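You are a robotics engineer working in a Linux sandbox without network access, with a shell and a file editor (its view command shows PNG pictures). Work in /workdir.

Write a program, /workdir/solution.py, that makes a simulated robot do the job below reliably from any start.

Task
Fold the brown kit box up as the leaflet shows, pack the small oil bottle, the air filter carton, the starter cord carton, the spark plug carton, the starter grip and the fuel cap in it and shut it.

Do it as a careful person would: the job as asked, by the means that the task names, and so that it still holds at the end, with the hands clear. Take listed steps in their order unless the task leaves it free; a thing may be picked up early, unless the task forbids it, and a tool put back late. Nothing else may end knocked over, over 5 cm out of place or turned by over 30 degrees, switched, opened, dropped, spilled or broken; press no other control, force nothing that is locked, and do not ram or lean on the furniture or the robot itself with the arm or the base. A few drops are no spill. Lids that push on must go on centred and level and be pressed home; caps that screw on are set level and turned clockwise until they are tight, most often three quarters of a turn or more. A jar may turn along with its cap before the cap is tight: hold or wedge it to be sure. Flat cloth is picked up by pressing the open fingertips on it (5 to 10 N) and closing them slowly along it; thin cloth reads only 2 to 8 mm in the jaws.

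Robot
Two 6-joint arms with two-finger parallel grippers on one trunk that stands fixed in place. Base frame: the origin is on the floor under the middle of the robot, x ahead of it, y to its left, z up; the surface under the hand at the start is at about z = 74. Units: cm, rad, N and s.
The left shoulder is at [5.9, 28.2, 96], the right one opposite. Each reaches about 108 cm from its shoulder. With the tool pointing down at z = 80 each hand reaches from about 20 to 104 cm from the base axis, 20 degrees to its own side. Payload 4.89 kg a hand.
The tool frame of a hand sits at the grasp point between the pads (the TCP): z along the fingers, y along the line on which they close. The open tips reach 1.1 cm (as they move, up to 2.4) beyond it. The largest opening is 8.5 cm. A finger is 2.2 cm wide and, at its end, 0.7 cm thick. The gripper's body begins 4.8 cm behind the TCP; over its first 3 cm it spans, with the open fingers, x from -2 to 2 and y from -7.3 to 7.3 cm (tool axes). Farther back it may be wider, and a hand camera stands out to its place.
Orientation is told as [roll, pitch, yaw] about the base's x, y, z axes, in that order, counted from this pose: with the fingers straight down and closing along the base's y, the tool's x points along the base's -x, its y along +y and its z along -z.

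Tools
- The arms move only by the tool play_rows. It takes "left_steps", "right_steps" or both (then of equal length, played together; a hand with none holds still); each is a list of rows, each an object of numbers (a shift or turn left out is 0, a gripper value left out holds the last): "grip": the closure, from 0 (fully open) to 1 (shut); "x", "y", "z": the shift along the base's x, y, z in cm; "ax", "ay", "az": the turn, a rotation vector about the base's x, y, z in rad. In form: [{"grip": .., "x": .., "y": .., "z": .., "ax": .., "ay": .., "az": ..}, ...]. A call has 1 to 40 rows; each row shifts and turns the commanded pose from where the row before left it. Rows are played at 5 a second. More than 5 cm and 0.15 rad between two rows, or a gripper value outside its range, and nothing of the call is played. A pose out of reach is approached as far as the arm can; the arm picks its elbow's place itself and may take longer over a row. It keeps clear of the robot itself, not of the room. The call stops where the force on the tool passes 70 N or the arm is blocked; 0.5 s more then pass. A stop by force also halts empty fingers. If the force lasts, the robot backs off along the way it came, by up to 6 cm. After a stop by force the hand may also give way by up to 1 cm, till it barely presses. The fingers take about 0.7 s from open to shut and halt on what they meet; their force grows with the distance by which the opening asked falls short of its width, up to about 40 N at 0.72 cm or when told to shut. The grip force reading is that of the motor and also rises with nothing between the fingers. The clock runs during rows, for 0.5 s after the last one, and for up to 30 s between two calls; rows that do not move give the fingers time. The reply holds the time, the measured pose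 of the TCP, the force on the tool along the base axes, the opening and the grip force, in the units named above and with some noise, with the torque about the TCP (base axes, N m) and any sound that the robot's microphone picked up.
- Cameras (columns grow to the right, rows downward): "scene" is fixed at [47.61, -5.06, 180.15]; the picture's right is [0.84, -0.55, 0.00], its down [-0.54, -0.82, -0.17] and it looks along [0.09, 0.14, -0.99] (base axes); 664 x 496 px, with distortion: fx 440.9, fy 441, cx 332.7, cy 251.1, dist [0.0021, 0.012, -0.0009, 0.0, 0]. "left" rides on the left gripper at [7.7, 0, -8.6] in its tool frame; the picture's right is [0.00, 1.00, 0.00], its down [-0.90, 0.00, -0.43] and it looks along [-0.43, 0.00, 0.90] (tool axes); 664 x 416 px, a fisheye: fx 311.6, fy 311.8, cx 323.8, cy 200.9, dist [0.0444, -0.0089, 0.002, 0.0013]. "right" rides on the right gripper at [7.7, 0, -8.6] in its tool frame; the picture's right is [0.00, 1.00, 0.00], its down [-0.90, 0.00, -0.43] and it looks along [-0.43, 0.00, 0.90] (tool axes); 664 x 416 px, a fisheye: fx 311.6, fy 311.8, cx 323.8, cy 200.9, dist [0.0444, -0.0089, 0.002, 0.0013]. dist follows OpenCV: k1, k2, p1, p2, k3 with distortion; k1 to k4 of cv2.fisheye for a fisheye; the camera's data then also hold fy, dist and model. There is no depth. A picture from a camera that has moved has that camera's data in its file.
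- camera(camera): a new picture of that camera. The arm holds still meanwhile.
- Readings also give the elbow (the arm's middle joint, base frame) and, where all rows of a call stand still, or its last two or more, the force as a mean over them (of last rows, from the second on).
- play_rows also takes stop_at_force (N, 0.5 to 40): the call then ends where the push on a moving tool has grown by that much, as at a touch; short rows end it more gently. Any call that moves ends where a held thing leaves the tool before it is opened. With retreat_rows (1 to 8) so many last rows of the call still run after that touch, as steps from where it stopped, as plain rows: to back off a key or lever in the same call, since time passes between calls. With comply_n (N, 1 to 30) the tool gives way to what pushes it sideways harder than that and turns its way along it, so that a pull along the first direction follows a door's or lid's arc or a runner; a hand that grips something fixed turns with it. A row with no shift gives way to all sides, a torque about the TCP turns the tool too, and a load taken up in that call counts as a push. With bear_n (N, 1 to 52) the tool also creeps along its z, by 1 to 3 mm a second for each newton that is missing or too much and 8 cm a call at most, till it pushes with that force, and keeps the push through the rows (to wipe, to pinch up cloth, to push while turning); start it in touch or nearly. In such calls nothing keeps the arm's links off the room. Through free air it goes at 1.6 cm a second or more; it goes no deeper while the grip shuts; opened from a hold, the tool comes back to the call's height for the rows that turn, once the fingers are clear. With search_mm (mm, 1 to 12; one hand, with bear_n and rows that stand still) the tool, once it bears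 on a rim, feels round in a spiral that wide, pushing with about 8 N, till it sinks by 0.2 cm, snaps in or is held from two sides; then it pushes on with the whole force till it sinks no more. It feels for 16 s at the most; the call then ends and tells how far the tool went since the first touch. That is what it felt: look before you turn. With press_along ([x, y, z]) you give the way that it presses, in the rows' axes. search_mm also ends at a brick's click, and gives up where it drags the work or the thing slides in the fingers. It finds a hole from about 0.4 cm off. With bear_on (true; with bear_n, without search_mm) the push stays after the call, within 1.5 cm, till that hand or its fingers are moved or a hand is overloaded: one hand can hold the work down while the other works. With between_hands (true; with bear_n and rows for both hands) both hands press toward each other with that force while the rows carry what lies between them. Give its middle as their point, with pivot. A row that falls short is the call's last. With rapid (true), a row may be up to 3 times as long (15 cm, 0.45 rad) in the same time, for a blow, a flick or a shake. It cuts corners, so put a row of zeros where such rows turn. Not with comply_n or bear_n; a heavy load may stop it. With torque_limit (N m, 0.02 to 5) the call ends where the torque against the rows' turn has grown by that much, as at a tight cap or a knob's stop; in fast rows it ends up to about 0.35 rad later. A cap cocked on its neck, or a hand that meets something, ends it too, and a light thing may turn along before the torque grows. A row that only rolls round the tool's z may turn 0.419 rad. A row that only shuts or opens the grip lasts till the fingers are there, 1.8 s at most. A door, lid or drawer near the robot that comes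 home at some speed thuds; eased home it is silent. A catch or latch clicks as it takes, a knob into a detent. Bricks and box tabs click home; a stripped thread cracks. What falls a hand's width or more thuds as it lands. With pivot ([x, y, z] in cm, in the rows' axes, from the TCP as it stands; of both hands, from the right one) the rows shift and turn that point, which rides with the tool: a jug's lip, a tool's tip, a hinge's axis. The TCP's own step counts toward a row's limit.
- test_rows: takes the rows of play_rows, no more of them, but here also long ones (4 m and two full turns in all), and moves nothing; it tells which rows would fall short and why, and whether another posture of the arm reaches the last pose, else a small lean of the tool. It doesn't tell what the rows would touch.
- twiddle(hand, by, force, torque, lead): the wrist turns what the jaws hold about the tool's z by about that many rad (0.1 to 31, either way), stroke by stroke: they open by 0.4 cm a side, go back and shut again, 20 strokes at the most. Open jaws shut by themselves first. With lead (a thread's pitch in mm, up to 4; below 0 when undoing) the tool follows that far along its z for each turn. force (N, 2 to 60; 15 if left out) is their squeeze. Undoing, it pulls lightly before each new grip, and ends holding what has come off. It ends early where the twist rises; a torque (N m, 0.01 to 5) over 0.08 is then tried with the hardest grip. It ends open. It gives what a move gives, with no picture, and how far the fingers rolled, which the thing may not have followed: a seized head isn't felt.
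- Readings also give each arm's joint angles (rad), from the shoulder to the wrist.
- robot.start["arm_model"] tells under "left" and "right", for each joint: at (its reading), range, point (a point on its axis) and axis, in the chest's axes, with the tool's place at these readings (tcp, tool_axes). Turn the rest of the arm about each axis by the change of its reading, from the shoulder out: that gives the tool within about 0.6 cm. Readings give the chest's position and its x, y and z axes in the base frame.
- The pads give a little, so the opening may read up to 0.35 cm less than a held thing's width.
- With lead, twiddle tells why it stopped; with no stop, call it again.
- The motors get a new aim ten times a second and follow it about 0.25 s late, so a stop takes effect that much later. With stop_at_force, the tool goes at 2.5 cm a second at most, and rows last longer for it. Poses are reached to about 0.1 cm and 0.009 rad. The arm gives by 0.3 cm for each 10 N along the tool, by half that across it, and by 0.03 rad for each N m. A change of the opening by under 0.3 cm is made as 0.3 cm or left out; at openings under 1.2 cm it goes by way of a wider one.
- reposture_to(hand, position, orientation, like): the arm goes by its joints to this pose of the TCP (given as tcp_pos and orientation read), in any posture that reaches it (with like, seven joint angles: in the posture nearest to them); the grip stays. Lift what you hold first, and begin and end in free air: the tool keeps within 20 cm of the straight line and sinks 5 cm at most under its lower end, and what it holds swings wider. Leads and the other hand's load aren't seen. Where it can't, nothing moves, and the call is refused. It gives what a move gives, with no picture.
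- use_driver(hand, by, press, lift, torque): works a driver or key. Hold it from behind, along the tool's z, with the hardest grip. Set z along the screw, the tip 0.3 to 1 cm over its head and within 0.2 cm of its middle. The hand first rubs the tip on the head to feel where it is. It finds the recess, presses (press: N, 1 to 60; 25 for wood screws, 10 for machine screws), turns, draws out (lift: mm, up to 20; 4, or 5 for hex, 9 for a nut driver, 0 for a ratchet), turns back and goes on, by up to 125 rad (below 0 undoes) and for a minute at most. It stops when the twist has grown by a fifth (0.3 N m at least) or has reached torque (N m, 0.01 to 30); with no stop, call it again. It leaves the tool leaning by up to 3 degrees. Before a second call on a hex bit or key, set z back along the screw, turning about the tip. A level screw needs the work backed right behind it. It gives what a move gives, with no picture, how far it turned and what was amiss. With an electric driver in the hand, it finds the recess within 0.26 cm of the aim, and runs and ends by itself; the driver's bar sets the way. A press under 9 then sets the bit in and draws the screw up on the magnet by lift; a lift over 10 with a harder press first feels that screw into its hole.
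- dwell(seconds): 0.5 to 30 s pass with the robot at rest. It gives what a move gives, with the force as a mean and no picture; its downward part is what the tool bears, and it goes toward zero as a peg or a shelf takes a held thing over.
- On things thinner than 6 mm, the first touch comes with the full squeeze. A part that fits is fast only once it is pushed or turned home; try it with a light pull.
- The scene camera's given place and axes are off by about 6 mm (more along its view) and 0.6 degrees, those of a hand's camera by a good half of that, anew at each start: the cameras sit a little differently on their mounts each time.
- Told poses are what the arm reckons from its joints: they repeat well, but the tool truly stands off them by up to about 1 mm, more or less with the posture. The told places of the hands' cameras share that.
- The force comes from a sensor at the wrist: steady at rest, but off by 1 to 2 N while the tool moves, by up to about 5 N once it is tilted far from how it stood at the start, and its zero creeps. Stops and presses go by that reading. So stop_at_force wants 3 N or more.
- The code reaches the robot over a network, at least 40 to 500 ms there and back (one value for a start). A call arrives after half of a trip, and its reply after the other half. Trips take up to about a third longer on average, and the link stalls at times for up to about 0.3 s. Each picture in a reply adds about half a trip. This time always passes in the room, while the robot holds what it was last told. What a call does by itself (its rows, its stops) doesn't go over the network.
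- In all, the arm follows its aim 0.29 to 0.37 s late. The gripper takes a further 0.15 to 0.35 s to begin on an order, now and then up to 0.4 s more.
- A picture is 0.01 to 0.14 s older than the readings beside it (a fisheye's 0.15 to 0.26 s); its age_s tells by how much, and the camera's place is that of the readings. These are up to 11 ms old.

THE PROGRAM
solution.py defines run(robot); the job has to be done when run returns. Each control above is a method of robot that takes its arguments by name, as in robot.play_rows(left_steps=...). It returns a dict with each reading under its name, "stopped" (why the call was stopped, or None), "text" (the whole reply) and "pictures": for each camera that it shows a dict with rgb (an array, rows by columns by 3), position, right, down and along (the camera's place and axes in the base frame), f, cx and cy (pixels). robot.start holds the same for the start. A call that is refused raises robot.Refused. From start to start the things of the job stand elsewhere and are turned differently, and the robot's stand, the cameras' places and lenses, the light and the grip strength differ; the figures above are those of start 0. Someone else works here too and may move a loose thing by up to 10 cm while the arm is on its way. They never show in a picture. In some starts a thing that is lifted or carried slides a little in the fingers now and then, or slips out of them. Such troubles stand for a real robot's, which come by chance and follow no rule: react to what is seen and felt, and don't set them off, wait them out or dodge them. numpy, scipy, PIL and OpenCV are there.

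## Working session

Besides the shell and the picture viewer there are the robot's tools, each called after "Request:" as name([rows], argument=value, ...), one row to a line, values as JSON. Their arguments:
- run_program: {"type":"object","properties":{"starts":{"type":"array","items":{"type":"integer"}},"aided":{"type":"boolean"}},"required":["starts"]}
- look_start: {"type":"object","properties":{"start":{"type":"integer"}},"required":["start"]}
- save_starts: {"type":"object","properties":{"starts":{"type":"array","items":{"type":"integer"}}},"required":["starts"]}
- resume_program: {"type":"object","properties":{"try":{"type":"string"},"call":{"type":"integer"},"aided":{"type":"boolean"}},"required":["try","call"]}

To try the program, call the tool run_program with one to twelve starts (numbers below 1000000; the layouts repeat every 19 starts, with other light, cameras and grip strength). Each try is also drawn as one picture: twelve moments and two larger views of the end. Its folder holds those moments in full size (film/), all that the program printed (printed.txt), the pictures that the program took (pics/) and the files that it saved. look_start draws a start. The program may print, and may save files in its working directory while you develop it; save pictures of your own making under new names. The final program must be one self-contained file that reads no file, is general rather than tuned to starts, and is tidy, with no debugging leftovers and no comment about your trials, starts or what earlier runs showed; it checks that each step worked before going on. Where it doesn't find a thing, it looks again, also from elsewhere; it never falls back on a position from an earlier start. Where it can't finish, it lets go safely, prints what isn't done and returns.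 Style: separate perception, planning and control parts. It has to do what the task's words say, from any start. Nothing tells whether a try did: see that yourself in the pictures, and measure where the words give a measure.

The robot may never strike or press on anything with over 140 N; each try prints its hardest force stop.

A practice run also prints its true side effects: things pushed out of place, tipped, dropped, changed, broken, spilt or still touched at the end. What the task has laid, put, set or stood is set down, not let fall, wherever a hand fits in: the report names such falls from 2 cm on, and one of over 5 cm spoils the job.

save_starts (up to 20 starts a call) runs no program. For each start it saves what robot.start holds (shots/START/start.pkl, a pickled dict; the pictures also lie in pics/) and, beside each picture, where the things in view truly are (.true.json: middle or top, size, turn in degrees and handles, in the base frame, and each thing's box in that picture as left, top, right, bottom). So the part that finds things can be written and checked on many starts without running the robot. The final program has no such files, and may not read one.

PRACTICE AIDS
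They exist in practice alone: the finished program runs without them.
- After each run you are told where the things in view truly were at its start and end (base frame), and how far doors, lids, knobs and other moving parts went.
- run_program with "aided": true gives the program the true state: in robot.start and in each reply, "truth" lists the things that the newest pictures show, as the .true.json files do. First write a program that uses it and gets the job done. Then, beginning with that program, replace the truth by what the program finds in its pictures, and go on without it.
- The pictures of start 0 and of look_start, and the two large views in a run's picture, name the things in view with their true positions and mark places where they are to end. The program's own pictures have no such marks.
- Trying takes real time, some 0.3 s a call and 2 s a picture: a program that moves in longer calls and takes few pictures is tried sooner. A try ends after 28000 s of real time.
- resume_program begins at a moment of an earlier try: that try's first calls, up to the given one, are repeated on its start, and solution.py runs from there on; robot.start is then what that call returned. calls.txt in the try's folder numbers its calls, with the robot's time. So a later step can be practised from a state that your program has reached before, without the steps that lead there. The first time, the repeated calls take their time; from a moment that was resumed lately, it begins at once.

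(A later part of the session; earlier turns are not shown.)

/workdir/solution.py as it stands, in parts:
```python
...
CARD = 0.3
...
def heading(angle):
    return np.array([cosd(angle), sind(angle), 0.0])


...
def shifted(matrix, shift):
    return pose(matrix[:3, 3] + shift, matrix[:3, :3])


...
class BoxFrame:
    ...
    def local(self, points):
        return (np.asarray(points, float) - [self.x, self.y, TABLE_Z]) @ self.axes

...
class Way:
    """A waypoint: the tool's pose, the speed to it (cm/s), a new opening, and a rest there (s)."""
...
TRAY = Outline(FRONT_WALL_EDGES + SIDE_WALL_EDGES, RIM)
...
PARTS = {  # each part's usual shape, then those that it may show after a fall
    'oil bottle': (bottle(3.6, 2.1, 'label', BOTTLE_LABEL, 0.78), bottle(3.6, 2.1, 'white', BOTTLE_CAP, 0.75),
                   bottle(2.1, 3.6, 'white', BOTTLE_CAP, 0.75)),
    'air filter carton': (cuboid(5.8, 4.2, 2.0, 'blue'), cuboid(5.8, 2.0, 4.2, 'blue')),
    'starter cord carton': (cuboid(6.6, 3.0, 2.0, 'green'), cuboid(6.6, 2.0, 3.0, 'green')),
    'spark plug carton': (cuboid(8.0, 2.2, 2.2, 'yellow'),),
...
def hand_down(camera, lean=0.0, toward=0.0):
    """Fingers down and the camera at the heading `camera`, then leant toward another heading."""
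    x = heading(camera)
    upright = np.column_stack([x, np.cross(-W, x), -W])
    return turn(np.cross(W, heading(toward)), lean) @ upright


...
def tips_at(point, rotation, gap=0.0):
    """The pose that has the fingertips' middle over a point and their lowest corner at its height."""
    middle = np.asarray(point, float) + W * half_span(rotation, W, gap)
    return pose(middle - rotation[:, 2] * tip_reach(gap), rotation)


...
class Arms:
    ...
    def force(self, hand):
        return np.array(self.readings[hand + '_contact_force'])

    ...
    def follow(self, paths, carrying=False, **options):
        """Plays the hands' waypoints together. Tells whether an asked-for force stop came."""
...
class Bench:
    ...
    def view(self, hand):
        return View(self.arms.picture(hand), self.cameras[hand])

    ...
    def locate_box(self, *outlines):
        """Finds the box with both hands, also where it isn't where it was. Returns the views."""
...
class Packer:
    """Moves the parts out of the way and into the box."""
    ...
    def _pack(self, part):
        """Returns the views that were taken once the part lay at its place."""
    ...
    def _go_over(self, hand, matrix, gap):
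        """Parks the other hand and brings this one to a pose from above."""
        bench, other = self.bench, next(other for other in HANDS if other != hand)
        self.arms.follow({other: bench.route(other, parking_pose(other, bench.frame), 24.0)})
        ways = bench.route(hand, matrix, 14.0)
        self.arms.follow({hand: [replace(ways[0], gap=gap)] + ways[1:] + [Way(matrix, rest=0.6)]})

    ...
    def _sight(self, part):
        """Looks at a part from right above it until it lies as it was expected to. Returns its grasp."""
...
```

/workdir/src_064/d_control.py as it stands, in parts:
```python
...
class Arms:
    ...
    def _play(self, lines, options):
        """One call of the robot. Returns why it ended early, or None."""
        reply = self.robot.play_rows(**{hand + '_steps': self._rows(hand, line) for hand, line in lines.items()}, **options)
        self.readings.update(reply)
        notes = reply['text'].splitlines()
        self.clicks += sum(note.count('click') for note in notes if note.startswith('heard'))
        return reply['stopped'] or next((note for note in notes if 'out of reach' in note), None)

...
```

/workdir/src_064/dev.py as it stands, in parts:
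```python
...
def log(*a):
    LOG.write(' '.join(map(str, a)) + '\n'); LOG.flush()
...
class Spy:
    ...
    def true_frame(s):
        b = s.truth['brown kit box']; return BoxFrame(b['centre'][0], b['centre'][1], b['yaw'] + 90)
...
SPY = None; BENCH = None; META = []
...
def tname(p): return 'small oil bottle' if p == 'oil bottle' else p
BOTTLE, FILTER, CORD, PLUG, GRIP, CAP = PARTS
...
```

```bash
cd /workdir; python - <<'P'
from PIL import Image
ims=[Image.open(f'runs/065_start121/pics/{n}_right.png') for n in ('016','025','029','036')]
w,h=ims[0].size
o=Image.new('RGB',(2*w,2*h))
for i,m in enumerate(ims): o.paste(m,((i%2)*w,(i//2)*h))
o.save('w/m121.png')
P
ls runs/065_start123/pics | grep png | tail -22 | tr '\n' ' '; tail -75 runs/065_start123/calls.txt | tr '\n' ';' | sed 's/play_rows/p/g'
```

```text
211_left.png 222_left.png 223_right.png 226_left.png 234_left.png 235_right.png 238_left.png 241_left.png 247_left.png 254_left.png 260_left.png 269_left.png 270_right.png 272_left.png 273_right.png 276_left.png 277_right.png 279_left.png 280_right.png 282_left.png 283_right.png 287_right.png 171 504.4 s p;172 507.1 s p;173 511.7 s p;174 513.5 s p;175 518.5 s p;176 520.8 s p;177 522.6 s p;178 526.8 s p;179 527.2 s camera;180 527.8 s camera;181 531.2 s p;182 536.4 s p;183 536.9 s camera;184 539.4 s p;185 541.4 s p;186 544.2 s p;187 550.1 s p;188 551.7 s p;189 554.8 s p;190 555.2 s camera;191 555.8 s camera;192 559.3 s p;193 562.7 s p;194 563.1 s camera;195 564.9 s p;196 567.1 s p;197 567.5 s camera;198 570.1 s p;199 571.5 s p;200 574.8 s p;201 576.2 s p;202 578.5 s p;203 578.9 s camera;204 581.4 s p;205 583.0 s p;206 586.2 s p;207 587.6 s p;208 589.9 s p;209 590.3 s camera;210 593.0 s p;211 594.5 s p;212 597.6 s p;213 599.0 s p;214 601.2 s p;215 601.6 s camera;216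 603.4 s p;217 607.0 s p;218 610.9 s p;219 613.5 s p;220 618.9 s p;221 622.3 s p;222 625.3 s p;223 625.8 s camera;224 626.4 s camera;225 628.9 s p;226 629.4 s camera;227 630.0 s camera;228 631.4 s p;229 638.2 s p;230 638.7 s camera;231 639.3 s camera;232 643.6 s p;233 644.0 s camera;234 644.6 s camera;235 648.9 s p;236 649.4 s camera;237 650.0 s camera;238 654.1 s p;239 658.5 s p;240 658.9 s camera;241 661.4 s p;242 662.8 s p;243 666.3 s p;244 668.5 s p;245 672.1 s p;
```

View /workdir/w/m121.png

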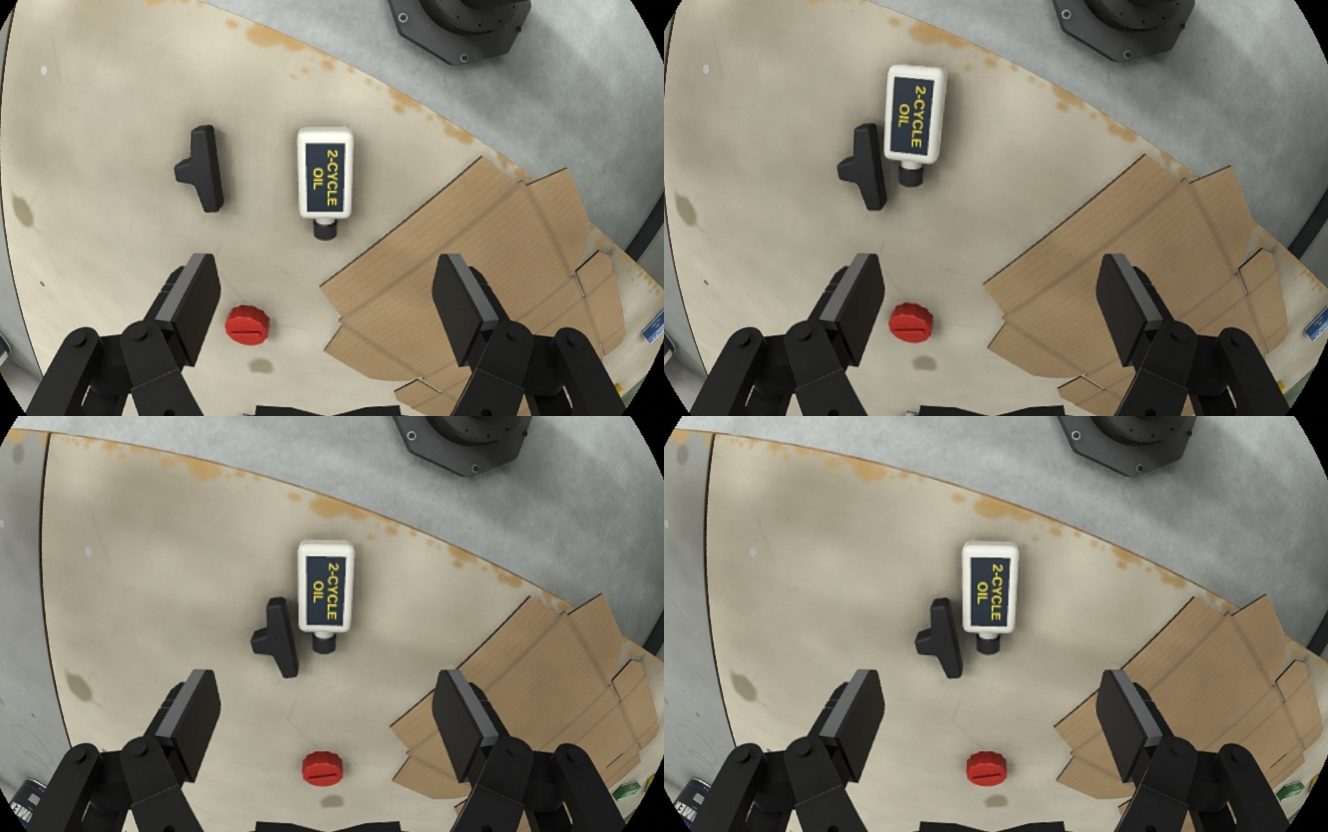

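View /workdir/runs/065_start123/film.png

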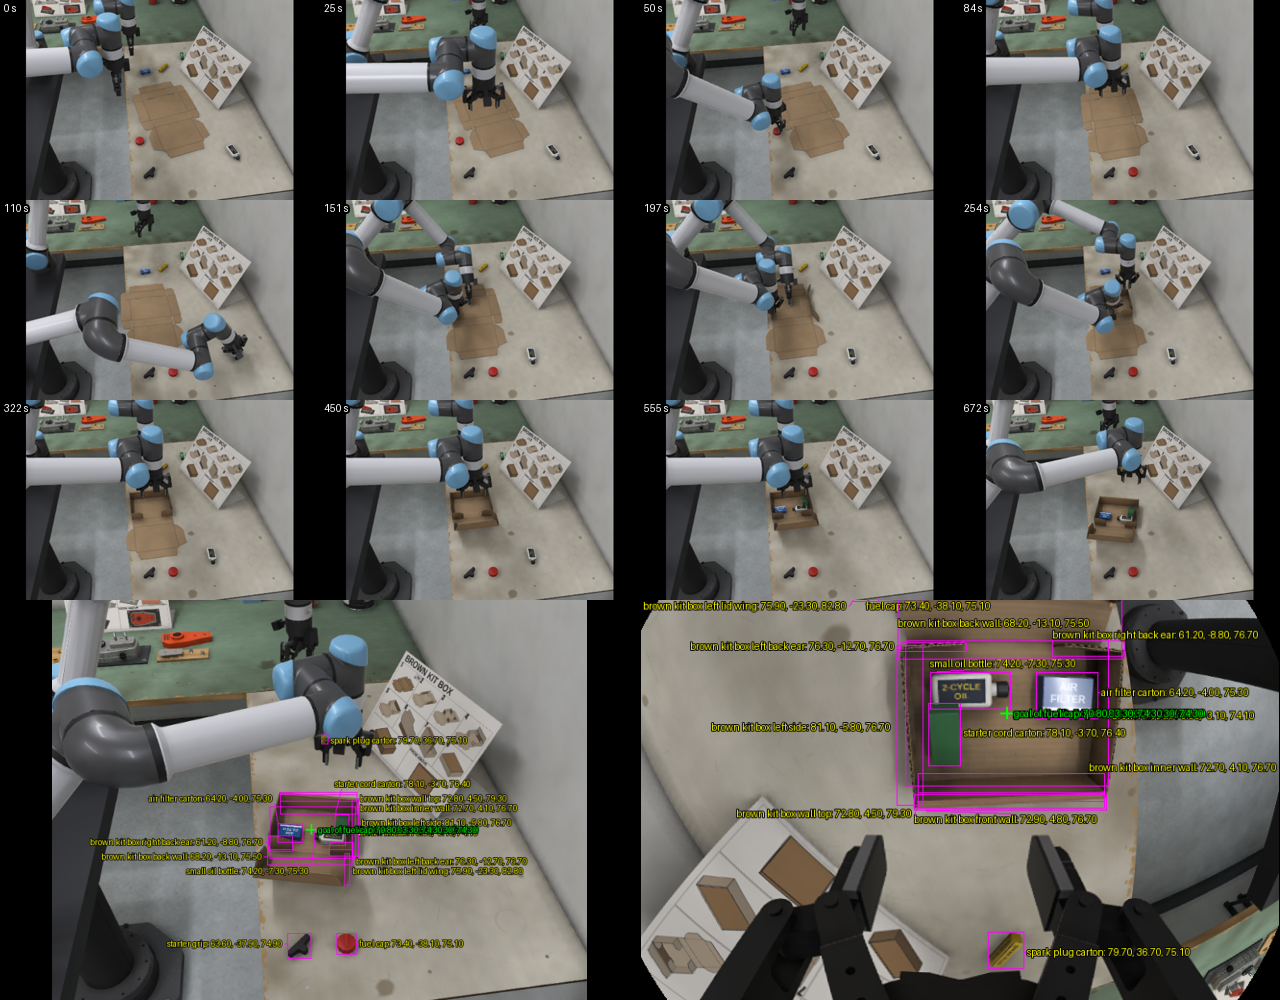

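```bash
cd /workdir; python - <<'P'
from PIL import Image
ims=[Image.open(f'runs/065_start123/pics/{n}.png') for n in ('234_left','241_left','247_left','254_left','260_left','287_right')]
w,h=ims[0].size
o=Image.new('RGB',(2*w,3*h))
for i,m in enumerate(ims): o.paste(m,((i%2)*w,(i//2)*h))
o.save('w/m123.png')
P
cat w/mk.sh; sed -n 1,80p w/fake2.py
```

```text
# sh w/mk.sh "RESUME" "UNTIL"
cd /workdir; cat src/a_head.py src/b_*.py src/c_plan.py src/d_control.py src/e_*.py src/dev.py > solution.py; echo "RESUME=${1:-None}; UNTIL='${2}'" >> solution.py
import sys,types,os; sys.path.insert(0,'/workdir/w')
from fake import *
os.chdir('/workdir')
src=''.join(open('src/'+f).read() for f in sorted(os.listdir('src')) if f[1]=='_')
for i in map(int,sys.argv[1:]):
    m=types.ModuleType('sol'); sys.modules['sol']=m; exec(src,m.__dict__); T=truth(i); f=Fake(i,False); b=T['brown kit box']; B=[]
    m.DBG=m.INHAND=lambda *a:None; m.View=lambda *a:None; m.fit_box=m.learn_colours=lambda *a,**k:None
    m.support=lambda *a:1.; m.card_share=lambda *a:0.; m.Arms.clicks=property(lambda s:f.n,lambda s,v:None)
    m.find_table_edge=lambda v:b['centre'][0]-21; m.search_box=lambda *a:m.BoxFrame(*b['centre'][:2],b['yaw']+90)
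    i0=m.Bench.__init__
    def init(s,r): i0(s,r); B.append(s)
    m.Bench.__init__=init; m.is_at_slot=m.is_inside=lambda *a:True
    def fp(v,p,*a):
        sh=p[0]; p=next(k for k in m.PARTS if sh in m.PARTS[k]); t=T['small oil bottle' if p=='oil bottle' else p]; return B[0].parts.get(p) or m.Found(sh,*t['centre'][:2],t['yaw'],1.)
    m.find_part=fp; m.Arms.GIVE=0; rng=np.random.default_rng(0)
    m.Arms.force=lambda s,h:np.array([0,0,30+100.*f.n]); m.Arms.gap=lambda s,h:f.g[h]+.6 if f.g[h]>.1 else .5
    if os.environ.get('PATCH'): exec(os.environ['PATCH'])
    pr=f.play_rows; out=[]
    def play(**kw):
        import traceback
        r=pr(**kw); c,e=f.worst[-1]; j7=max(abs(a.q[5]) for a in f.arm.values())
        if c<float(os.environ.get("C",4.5)) or e>.1 or j7>2.9: out.append('%s:c%.1f%s%s'%('/'.join(f'{k.name[-9:]}{k.lineno}' for k in traceback.extract_stack()[2:-1] if k.name not in('follow','move','<lambda>','<genexpr>','_attempt')),c,' reach%.1f'%e if e>.1 else '',' j7 %.2f'%j7 if j7>2.9 else ''))
        return r
    f.play_rows=play; m.print=lambda *a:out.append(a[0][:60]); m.run(f); print(i,'calls',f.n,'t',round(f.t),out,flush=True)
```

View /workdir/w/m123.png

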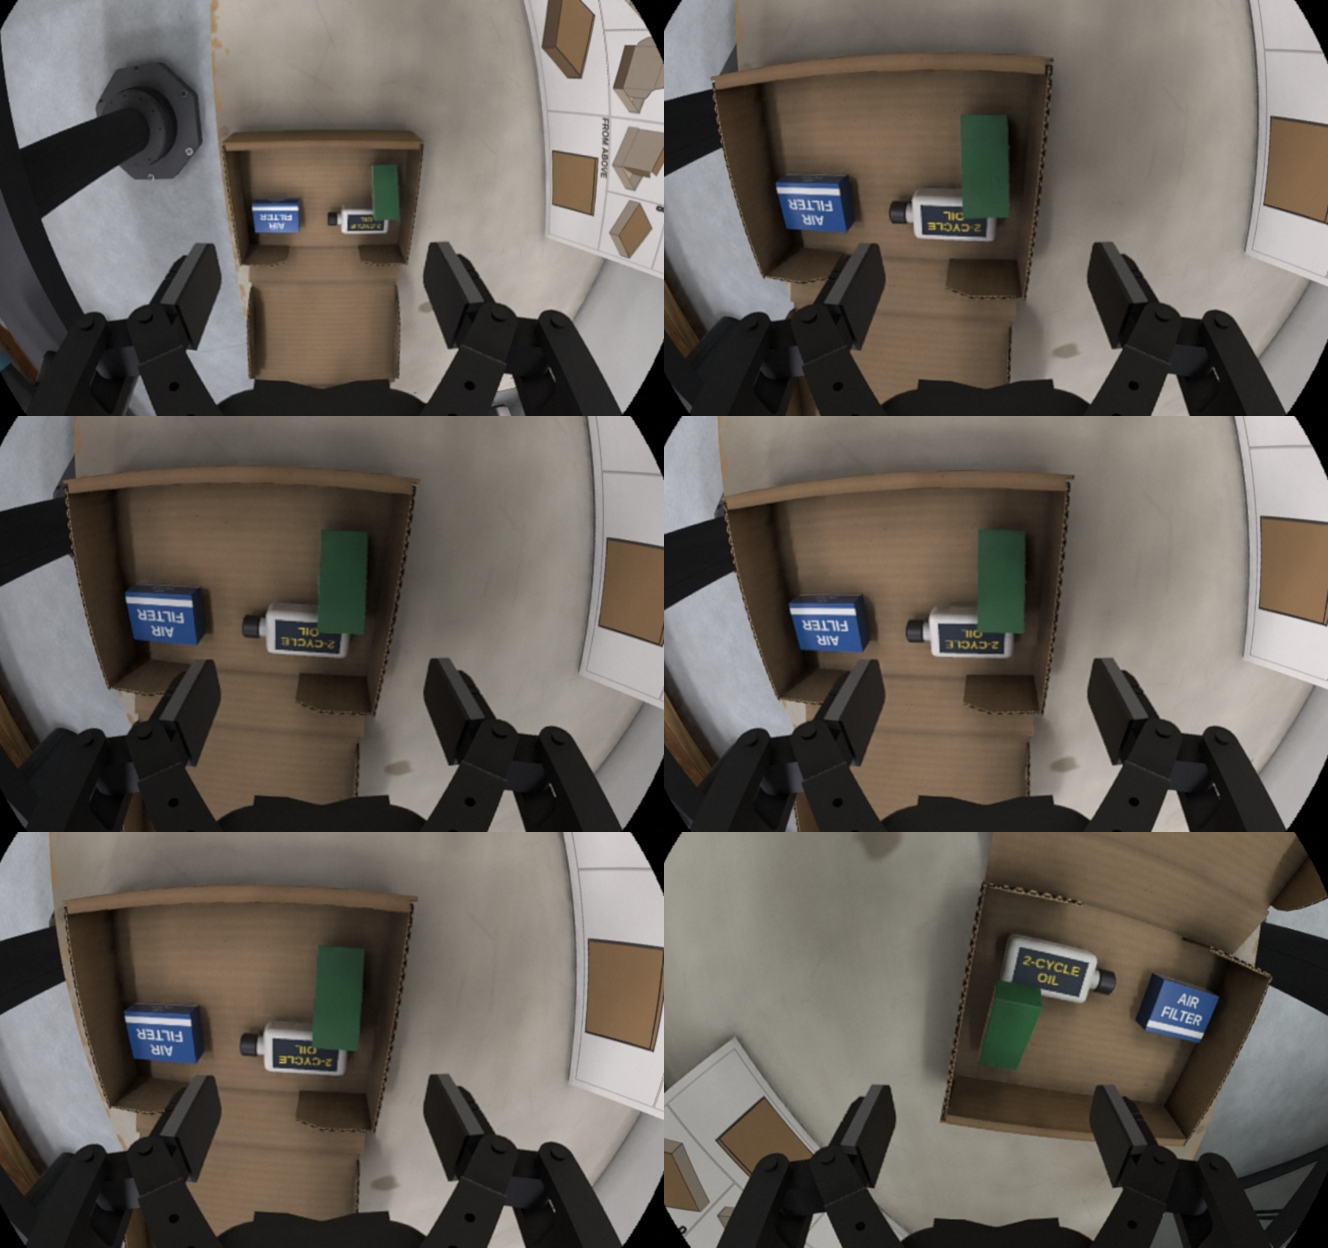

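```bash
cd /workdir; cat > w/exp_drag.py <<'P'

def _exp(s):
    b = s.bench; b.locate_box(TRAY)
    def truth(part, hand):
        b.view(hand); t = SPY.truth[tname(part)]; f = SPY.true_frame(); return np.r_[f.local(t['centre']), t['yaw'], t['tilt'], f.x, f.y, f.heading]
    def drag(part, hand, cam, way, length, press, floor, lean=0):
        here = s.arms.aim[hand]
        t = SPY.truth[tname(part)]; top = np.r_[t['centre'][:2], 74 + floor + PARTS[part][0].height]
        at = tips_at(top, hand_down(cam, lean, cam))
        s._go_over(hand, shifted(at, W * 9), 8.5); a = truth(part, hand)
        s.arms.follow({hand: [Way(shifted(at, W * 6), gap=0.0, rest=.6), Way(shifted(at, W * 1.2), 10)]})
        f0 = s.arms.force(hand)
        s.arms.follow({hand: [Way(shifted(at, -W * 1.0), 1.5)]}, stop_at_force=4.0)
        st = shifted(s.arms.aim[hand], -W * press)
        s.arms.follow({hand: [Way(st, rest=.6)]}); f1 = s.arms.force(hand)
        s.arms.follow({hand: [Way(shifted(st, length * heading(way)), 3, rest=.4)]}); f2 = s.arms.force(hand)
        s.arms.follow({hand: [Way(shifted(s.arms.aim[hand], W * 6), 8), Way(shifted(at, W * 9), gap=8.5, rest=.6)]})
        c = truth(part, hand); log('== drag', part, cam, way, length, press, 'F', f1 - f0, f2 - f0, 'moved', c - a)
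    for part, hand, cam in ((PLUG, 'left', 90), (GRIP, 'right', -90), (CAP, 'right', -90)):
        s._sight(part); drag(part, hand, cam, cam, 3, .35, 0)
    s._pack(BOTTLE)
    drag(BOTTLE, 'left', 90, 90, 3, .35, CARD); drag(BOTTLE, 'left', 90, 270, 3, .15, CARD); drag(BOTTLE, 'left', 90, 0, 1, .05, CARD)
    b.locate_box(TRAY); s._pack(PLUG)
    drag(PLUG, 'left', 90, 180, 3, .35, CARD); drag(PLUG, 'left', 180, 0, 3, .15, CARD)
    b.locate_box(TRAY); s._pack(FILTER)
    drag(FILTER, 'left', 90, 90, 3, .35, CARD); drag(FILTER, 'left', 180, 270, 3, .15, CARD)
Packer.pack = _exp
P
sh w/mk.sh "('053_start70','pack')" pack; cat w/exp_drag.py >> solution.py
```

```text
(no output)
```

Request:
resume_program(try="053_start70", call=124, aided=true)

```text
start 70: the program ran to its end; ended at 690 s after 158 calls; force stops 0; side effects: none; picture: runs/066_start70/film.png
truly, at the start (base frame, cm): brown kit box middle [55.4, 10.7, 74.1], turned 169.0 degrees; small oil bottle middle [66.2, -25.4, 75.0], turned -119.0 degrees; brown kit box inside top [55.3, 10.6, 74.3], turned 169.0 degrees; air filter carton middle [61.3, 36.6, 75.0], turned 173.0 degrees; starter cord carton middle [78.8, 43.3, 75.0], turned 60.0 degrees; spark plug carton middle [51.5, 37.2, 75.1], turned 164.0 degrees; starter grip middle [82.2, -32.2, 74.9], turned -67.0 degrees; fuel cap middle [57.7, -36.4, 75.0], turned 24.0 degrees; brown kit box inner wall middle [58.7, 26.9, 74.1], turned to -0.0 degrees (shut 90.0, open 0.0); brown kit box wall top middle [58.1, 24.1, 74.1], turned to -0.0 degrees (shut 90.0, open 0.0); brown kit box front wall middle [57.5, 21.3, 74.1], turned to -0.0 degrees (shut 90.0, open 0.0); brown kit box left front ear middle [70.5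, 18.7, 74.1], turned to -0.0 degrees (shut 90.0, open 0.0); brown kit box left lid wing middle [63.1, -12.5, 74.1], turned to 0.0 degrees (shut 90.0, open 0.0); brown kit box right front ear middle [44.6, 23.9, 74.1], turned to -0.0 degrees (shut 90.0, open 0.0); brown kit box lid flap middle [49.3, -19.3, 74.1], turned to 0.0 degrees (shut 90.0, open 0.0); brown kit box left side middle [68.3, 8.1, 74.1], turned to 0.0 degrees (shut 90.0, open 0.0)
truly, at the end (base frame, cm): brown kit box middle [53.2, 8.5, 74.1], turned -178.0 degrees; small oil bottle middle [59.0, 5.8, 75.3], turned -177.0 degrees; brown kit box inside top [53.2, 8.3, 74.3], turned -178.0 degrees; air filter carton middle [47.4, 5.4, 75.3], turned -178.0 degrees; starter cord carton middle [78.8, 43.3, 75.0], turned 60.0 degrees; spark plug carton middle [51.5, 10.3, 75.4], turned 92.0 degrees; starter grip middle [82.3, -34.3, 74.9], turned -68.0 degrees; fuel cap middle [57.9, -38.7, 75.1], turned 24.0 degrees; brown kit box wall top middle [52.8, 16.3, 79.3], turned to 90.0 degrees (shut 90.0, open 0.0); brown kit box right side middle [42.5, 8.0, 76.7], turned to 89.2 degrees (shut 90.0, open 0.0); brown kit box right back ear middle [45.7, 0.3, 76.7], turned to 89.2 degrees (shut 90.0, open 0.0); brown kit box right front ear middle [45.1, 16.0, 76.7], turned to 89.6 degrees (shut 90.0, open 0.0); brown kit box right lid wing middle [44.0, -10.1, 82.8], turned to 98.7 degrees (shut 90.0, open 0.0); brown kit box inner wall middle [52.8, 16.0, 76.7], turned to 89.2 degrees (shut 90.0, open 0.0); brown kit box front wall middle [52.8, 16.7, 76.7], turned to 89.4 degrees (shut 90.0, open 0.0); brown kit box back wall middle [53.6, -1.8, 75.5], turned to 33.0 degrees (shut 90.0, open 0.0)
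truly, parts that move: brown kit box inner wall turns from 90 (shut) to 0 (open) degrees: -0 at the start, -0 to 89.2 on the way, 89.2 at the end; brown kit box wall top turns from 90 (shut) to 0 (open) degrees: -0 at the start, -0 to 90.1 on the way, 90 at the end; brown kit box front wall turns from 90 (shut) to 0 (open) degrees: -0 at the start, -0 to 89.4 on the way, 89.4 at the end; brown kit box left front ear turns from 90 (shut) to 0 (open) degrees: -0 at the start, -0 to 89.6 on the way, 89.6 at the end; brown kit box left lid wing turns from 90 (shut) to 0 (open) degrees: 0 at the start, 0 to 96.8 on the way, 96.8 at the end; brown kit box right front ear turns from 90 (shut) to 0 (open) degrees: -0 at the start, -0 to 89.6 on the way, 89.6 at the end; brown kit box lid flap turns from 90 (shut) to 0 (open) degrees: 0 at the start, 0 to 48.9 on the way, 48.8 at the end; brown kit box left side turns from 90 (shut) to 0 (open) degrees: 0 at the start, 0 to 90 on the way, 90 at the end
Stopped because dev stop. Not done: packing, shutting the lid.
```

```bash
cd /workdir; grep '^==' runs/066_start70/log.txt | cut -c1-220
```

```text
== pack call 124 t 370 err(0.3,0.1,0.3) 
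== drag spark plug carton 90 90 3 0.35 F [-1.6 -0.7  7.9] [-0.4 -5.2 10.8] moved [-0.05 -2.9   0.   -2.    0.    0.    0.    0.  ]
== drag starter grip -90 -90 3 0.35 F [-1.2  0.3  6. ] [-0.2  2.9  8.1] moved [-0.06  2.1   0.   -1.    0.    0.    0.    0.  ]
== drag fuel cap -90 -90 3 0.35 F [-1.7  0.5  7. ] [-0.3  3.6  9.7] moved [-0.16  2.3   0.1   0.    0.    0.    0.    0.  ]
== drag oil bottle 90 90 3 0.35 F [-1.9  0.4  7.1] [-1.2 -2.8  6.5] moved [-0.15 -2.9   0.    0.    0.    0.    0.1   0.  ]
== drag oil bottle 90 270 3 0.15 F [-0.4  0.2  3.1] [1.1 2.1 4.2] moved [ 0.15  2.8   0.    0.    0.    0.   -0.1   0.  ]
== drag oil bottle 90 0 1 0.05 F [0.  0.4 0.3] [-2.   0.1  3. ] moved [-1.   -0.08  0.    0.    0.    0.    0.    0.  ]
== drag spark plug carton 90 180 3 0.35 F [-1.5  0.9  7.5] [ 0.3 -0.6 -0.1] moved [-0.1  0.   0.   0.   0.  -0.2  0.   0. ]
== drag spark plug carton 180 0 3 0.15 F [-0.8  0.4  2.8] [0.7 1.1 7.9] moved [-0.1  0.   0.  -1.   0.   0.3  0.   0. ]
== drag air filter carton 90 90 3 0.35 F [-1.1  0.7  7.4] [-0.4 -4.   8.3] moved [-0.  -0.2  0.  -1.   0.   0.1  2.4  0. ]
== drag air filter carton 180 270 3 0.15 F [-0.5  0.2  2.3] [0.5 2.3 2.4] moved [ 0.06  0.3   0.    2.    0.    0.1  -1.6   1.  ]
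== STOP lf=49 lid=-1 rlw=99 llw=97 wt=90 fw=89 iw=89 rfe=90 box=(53.2, 8.5, 74.1, -178.0, 0) bw=33 rs=89 ls=90 rbe=89 lbe=90 lfe=90
== END t 690 lf=49 lid=-1 rlw=99 llw=97 wt=90 fw=89 iw=89 rfe=90 box=(53.2, 8.5, 74.1, -178.0, 0) bw=33 rs=89 ls=90 rbe=89 lbe=90 lfe=90
== parts oil[-5.7, 2.9, 1.3] filt[5.9, 2.9, 1.3] cord[-26.8, -33.9, 1.0] plug[1.6, -1.9, 1.4] star[-27.6, 43.8, 0.9] fuel[-3.0, 47.3, 1.1]
```

```bash
cd /workdir; grep -B9 '^== drag spark plug carton \(90 180\|180 0\)' runs/066_start70/log.txt | cut -c1-200
```

```text
#227  576s R(-0.6,49.7,24.0) F(-1,1,-1) g8.5/0 
#228  578s L(1.7,-1.9,13.9) F(-1,-1,1) g8.5/0 
#229  shot left 
#230  581s L(1.7,-2.0,6.1) F(-0,-1,1) g0.0/19 
#231  583s L(1.7,-2.0,4.9) F(0,-0,2) g0.0/22 !! stopped in row 7 (left hand): the force on the tool changed by as much as was asked; the commanded p 
#232  585s L(1.7,-2.0,4.9) F(1,-2,8) g0.0/22 
#233  587s L(4.6,-2.1,4.5) F(-0,-0,0) g0.0/18 box=(52.7, 7.7, 74.1, -179.0, 0)
#234  590s L(1.7,-1.9,13.9) F(0,-1,0) g8.5/0 
#235  shot left 
== drag spark plug carton 90 180 3 0.35 F [-1.5  0.9  7.5] [ 0.3 -0.6 -0.1] moved [-0.1  0.   0.   0.   0.  -0.2  0.   0. ]
#236  592s R(-0.7,49.7,24.0) F(-1,0,-1) g8.5/0 
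#237  596s L(1.8,-1.9,13.9) F(-1,-0,0) g8.5/0 
#238  shot left 
#239  599s L(1.8,-1.9,6.2) F(-0,-0,0) g0.0/26 
#240  601s L(1.8,-2.0,4.9) F(0,-0,1) g0.0/22 !! stopped in row 7 (left hand): the force on the tool changed by as much as was asked; the commanded p 
#241  603s L(1.8,-2.0,4.9) F(1,-1,3) g0.0/22 
#242  605s L(-1.4,-2.0,5.0) F(-1,-1,8) g0.0/22 box=(53.0, 7.7, 74.1, -179.0, 0)
#243  608s L(1.8,-2.0,13.9) F(-1,-0,0) g8.5/0 
#244  shot left 
== drag spark plug carton 180 0 3 0.15 F [-0.8  0.4  2.8] [0.7 1.1 7.9] moved [-0.1  0.   0.  -1.   0.   0.3  0.   0. ]
```

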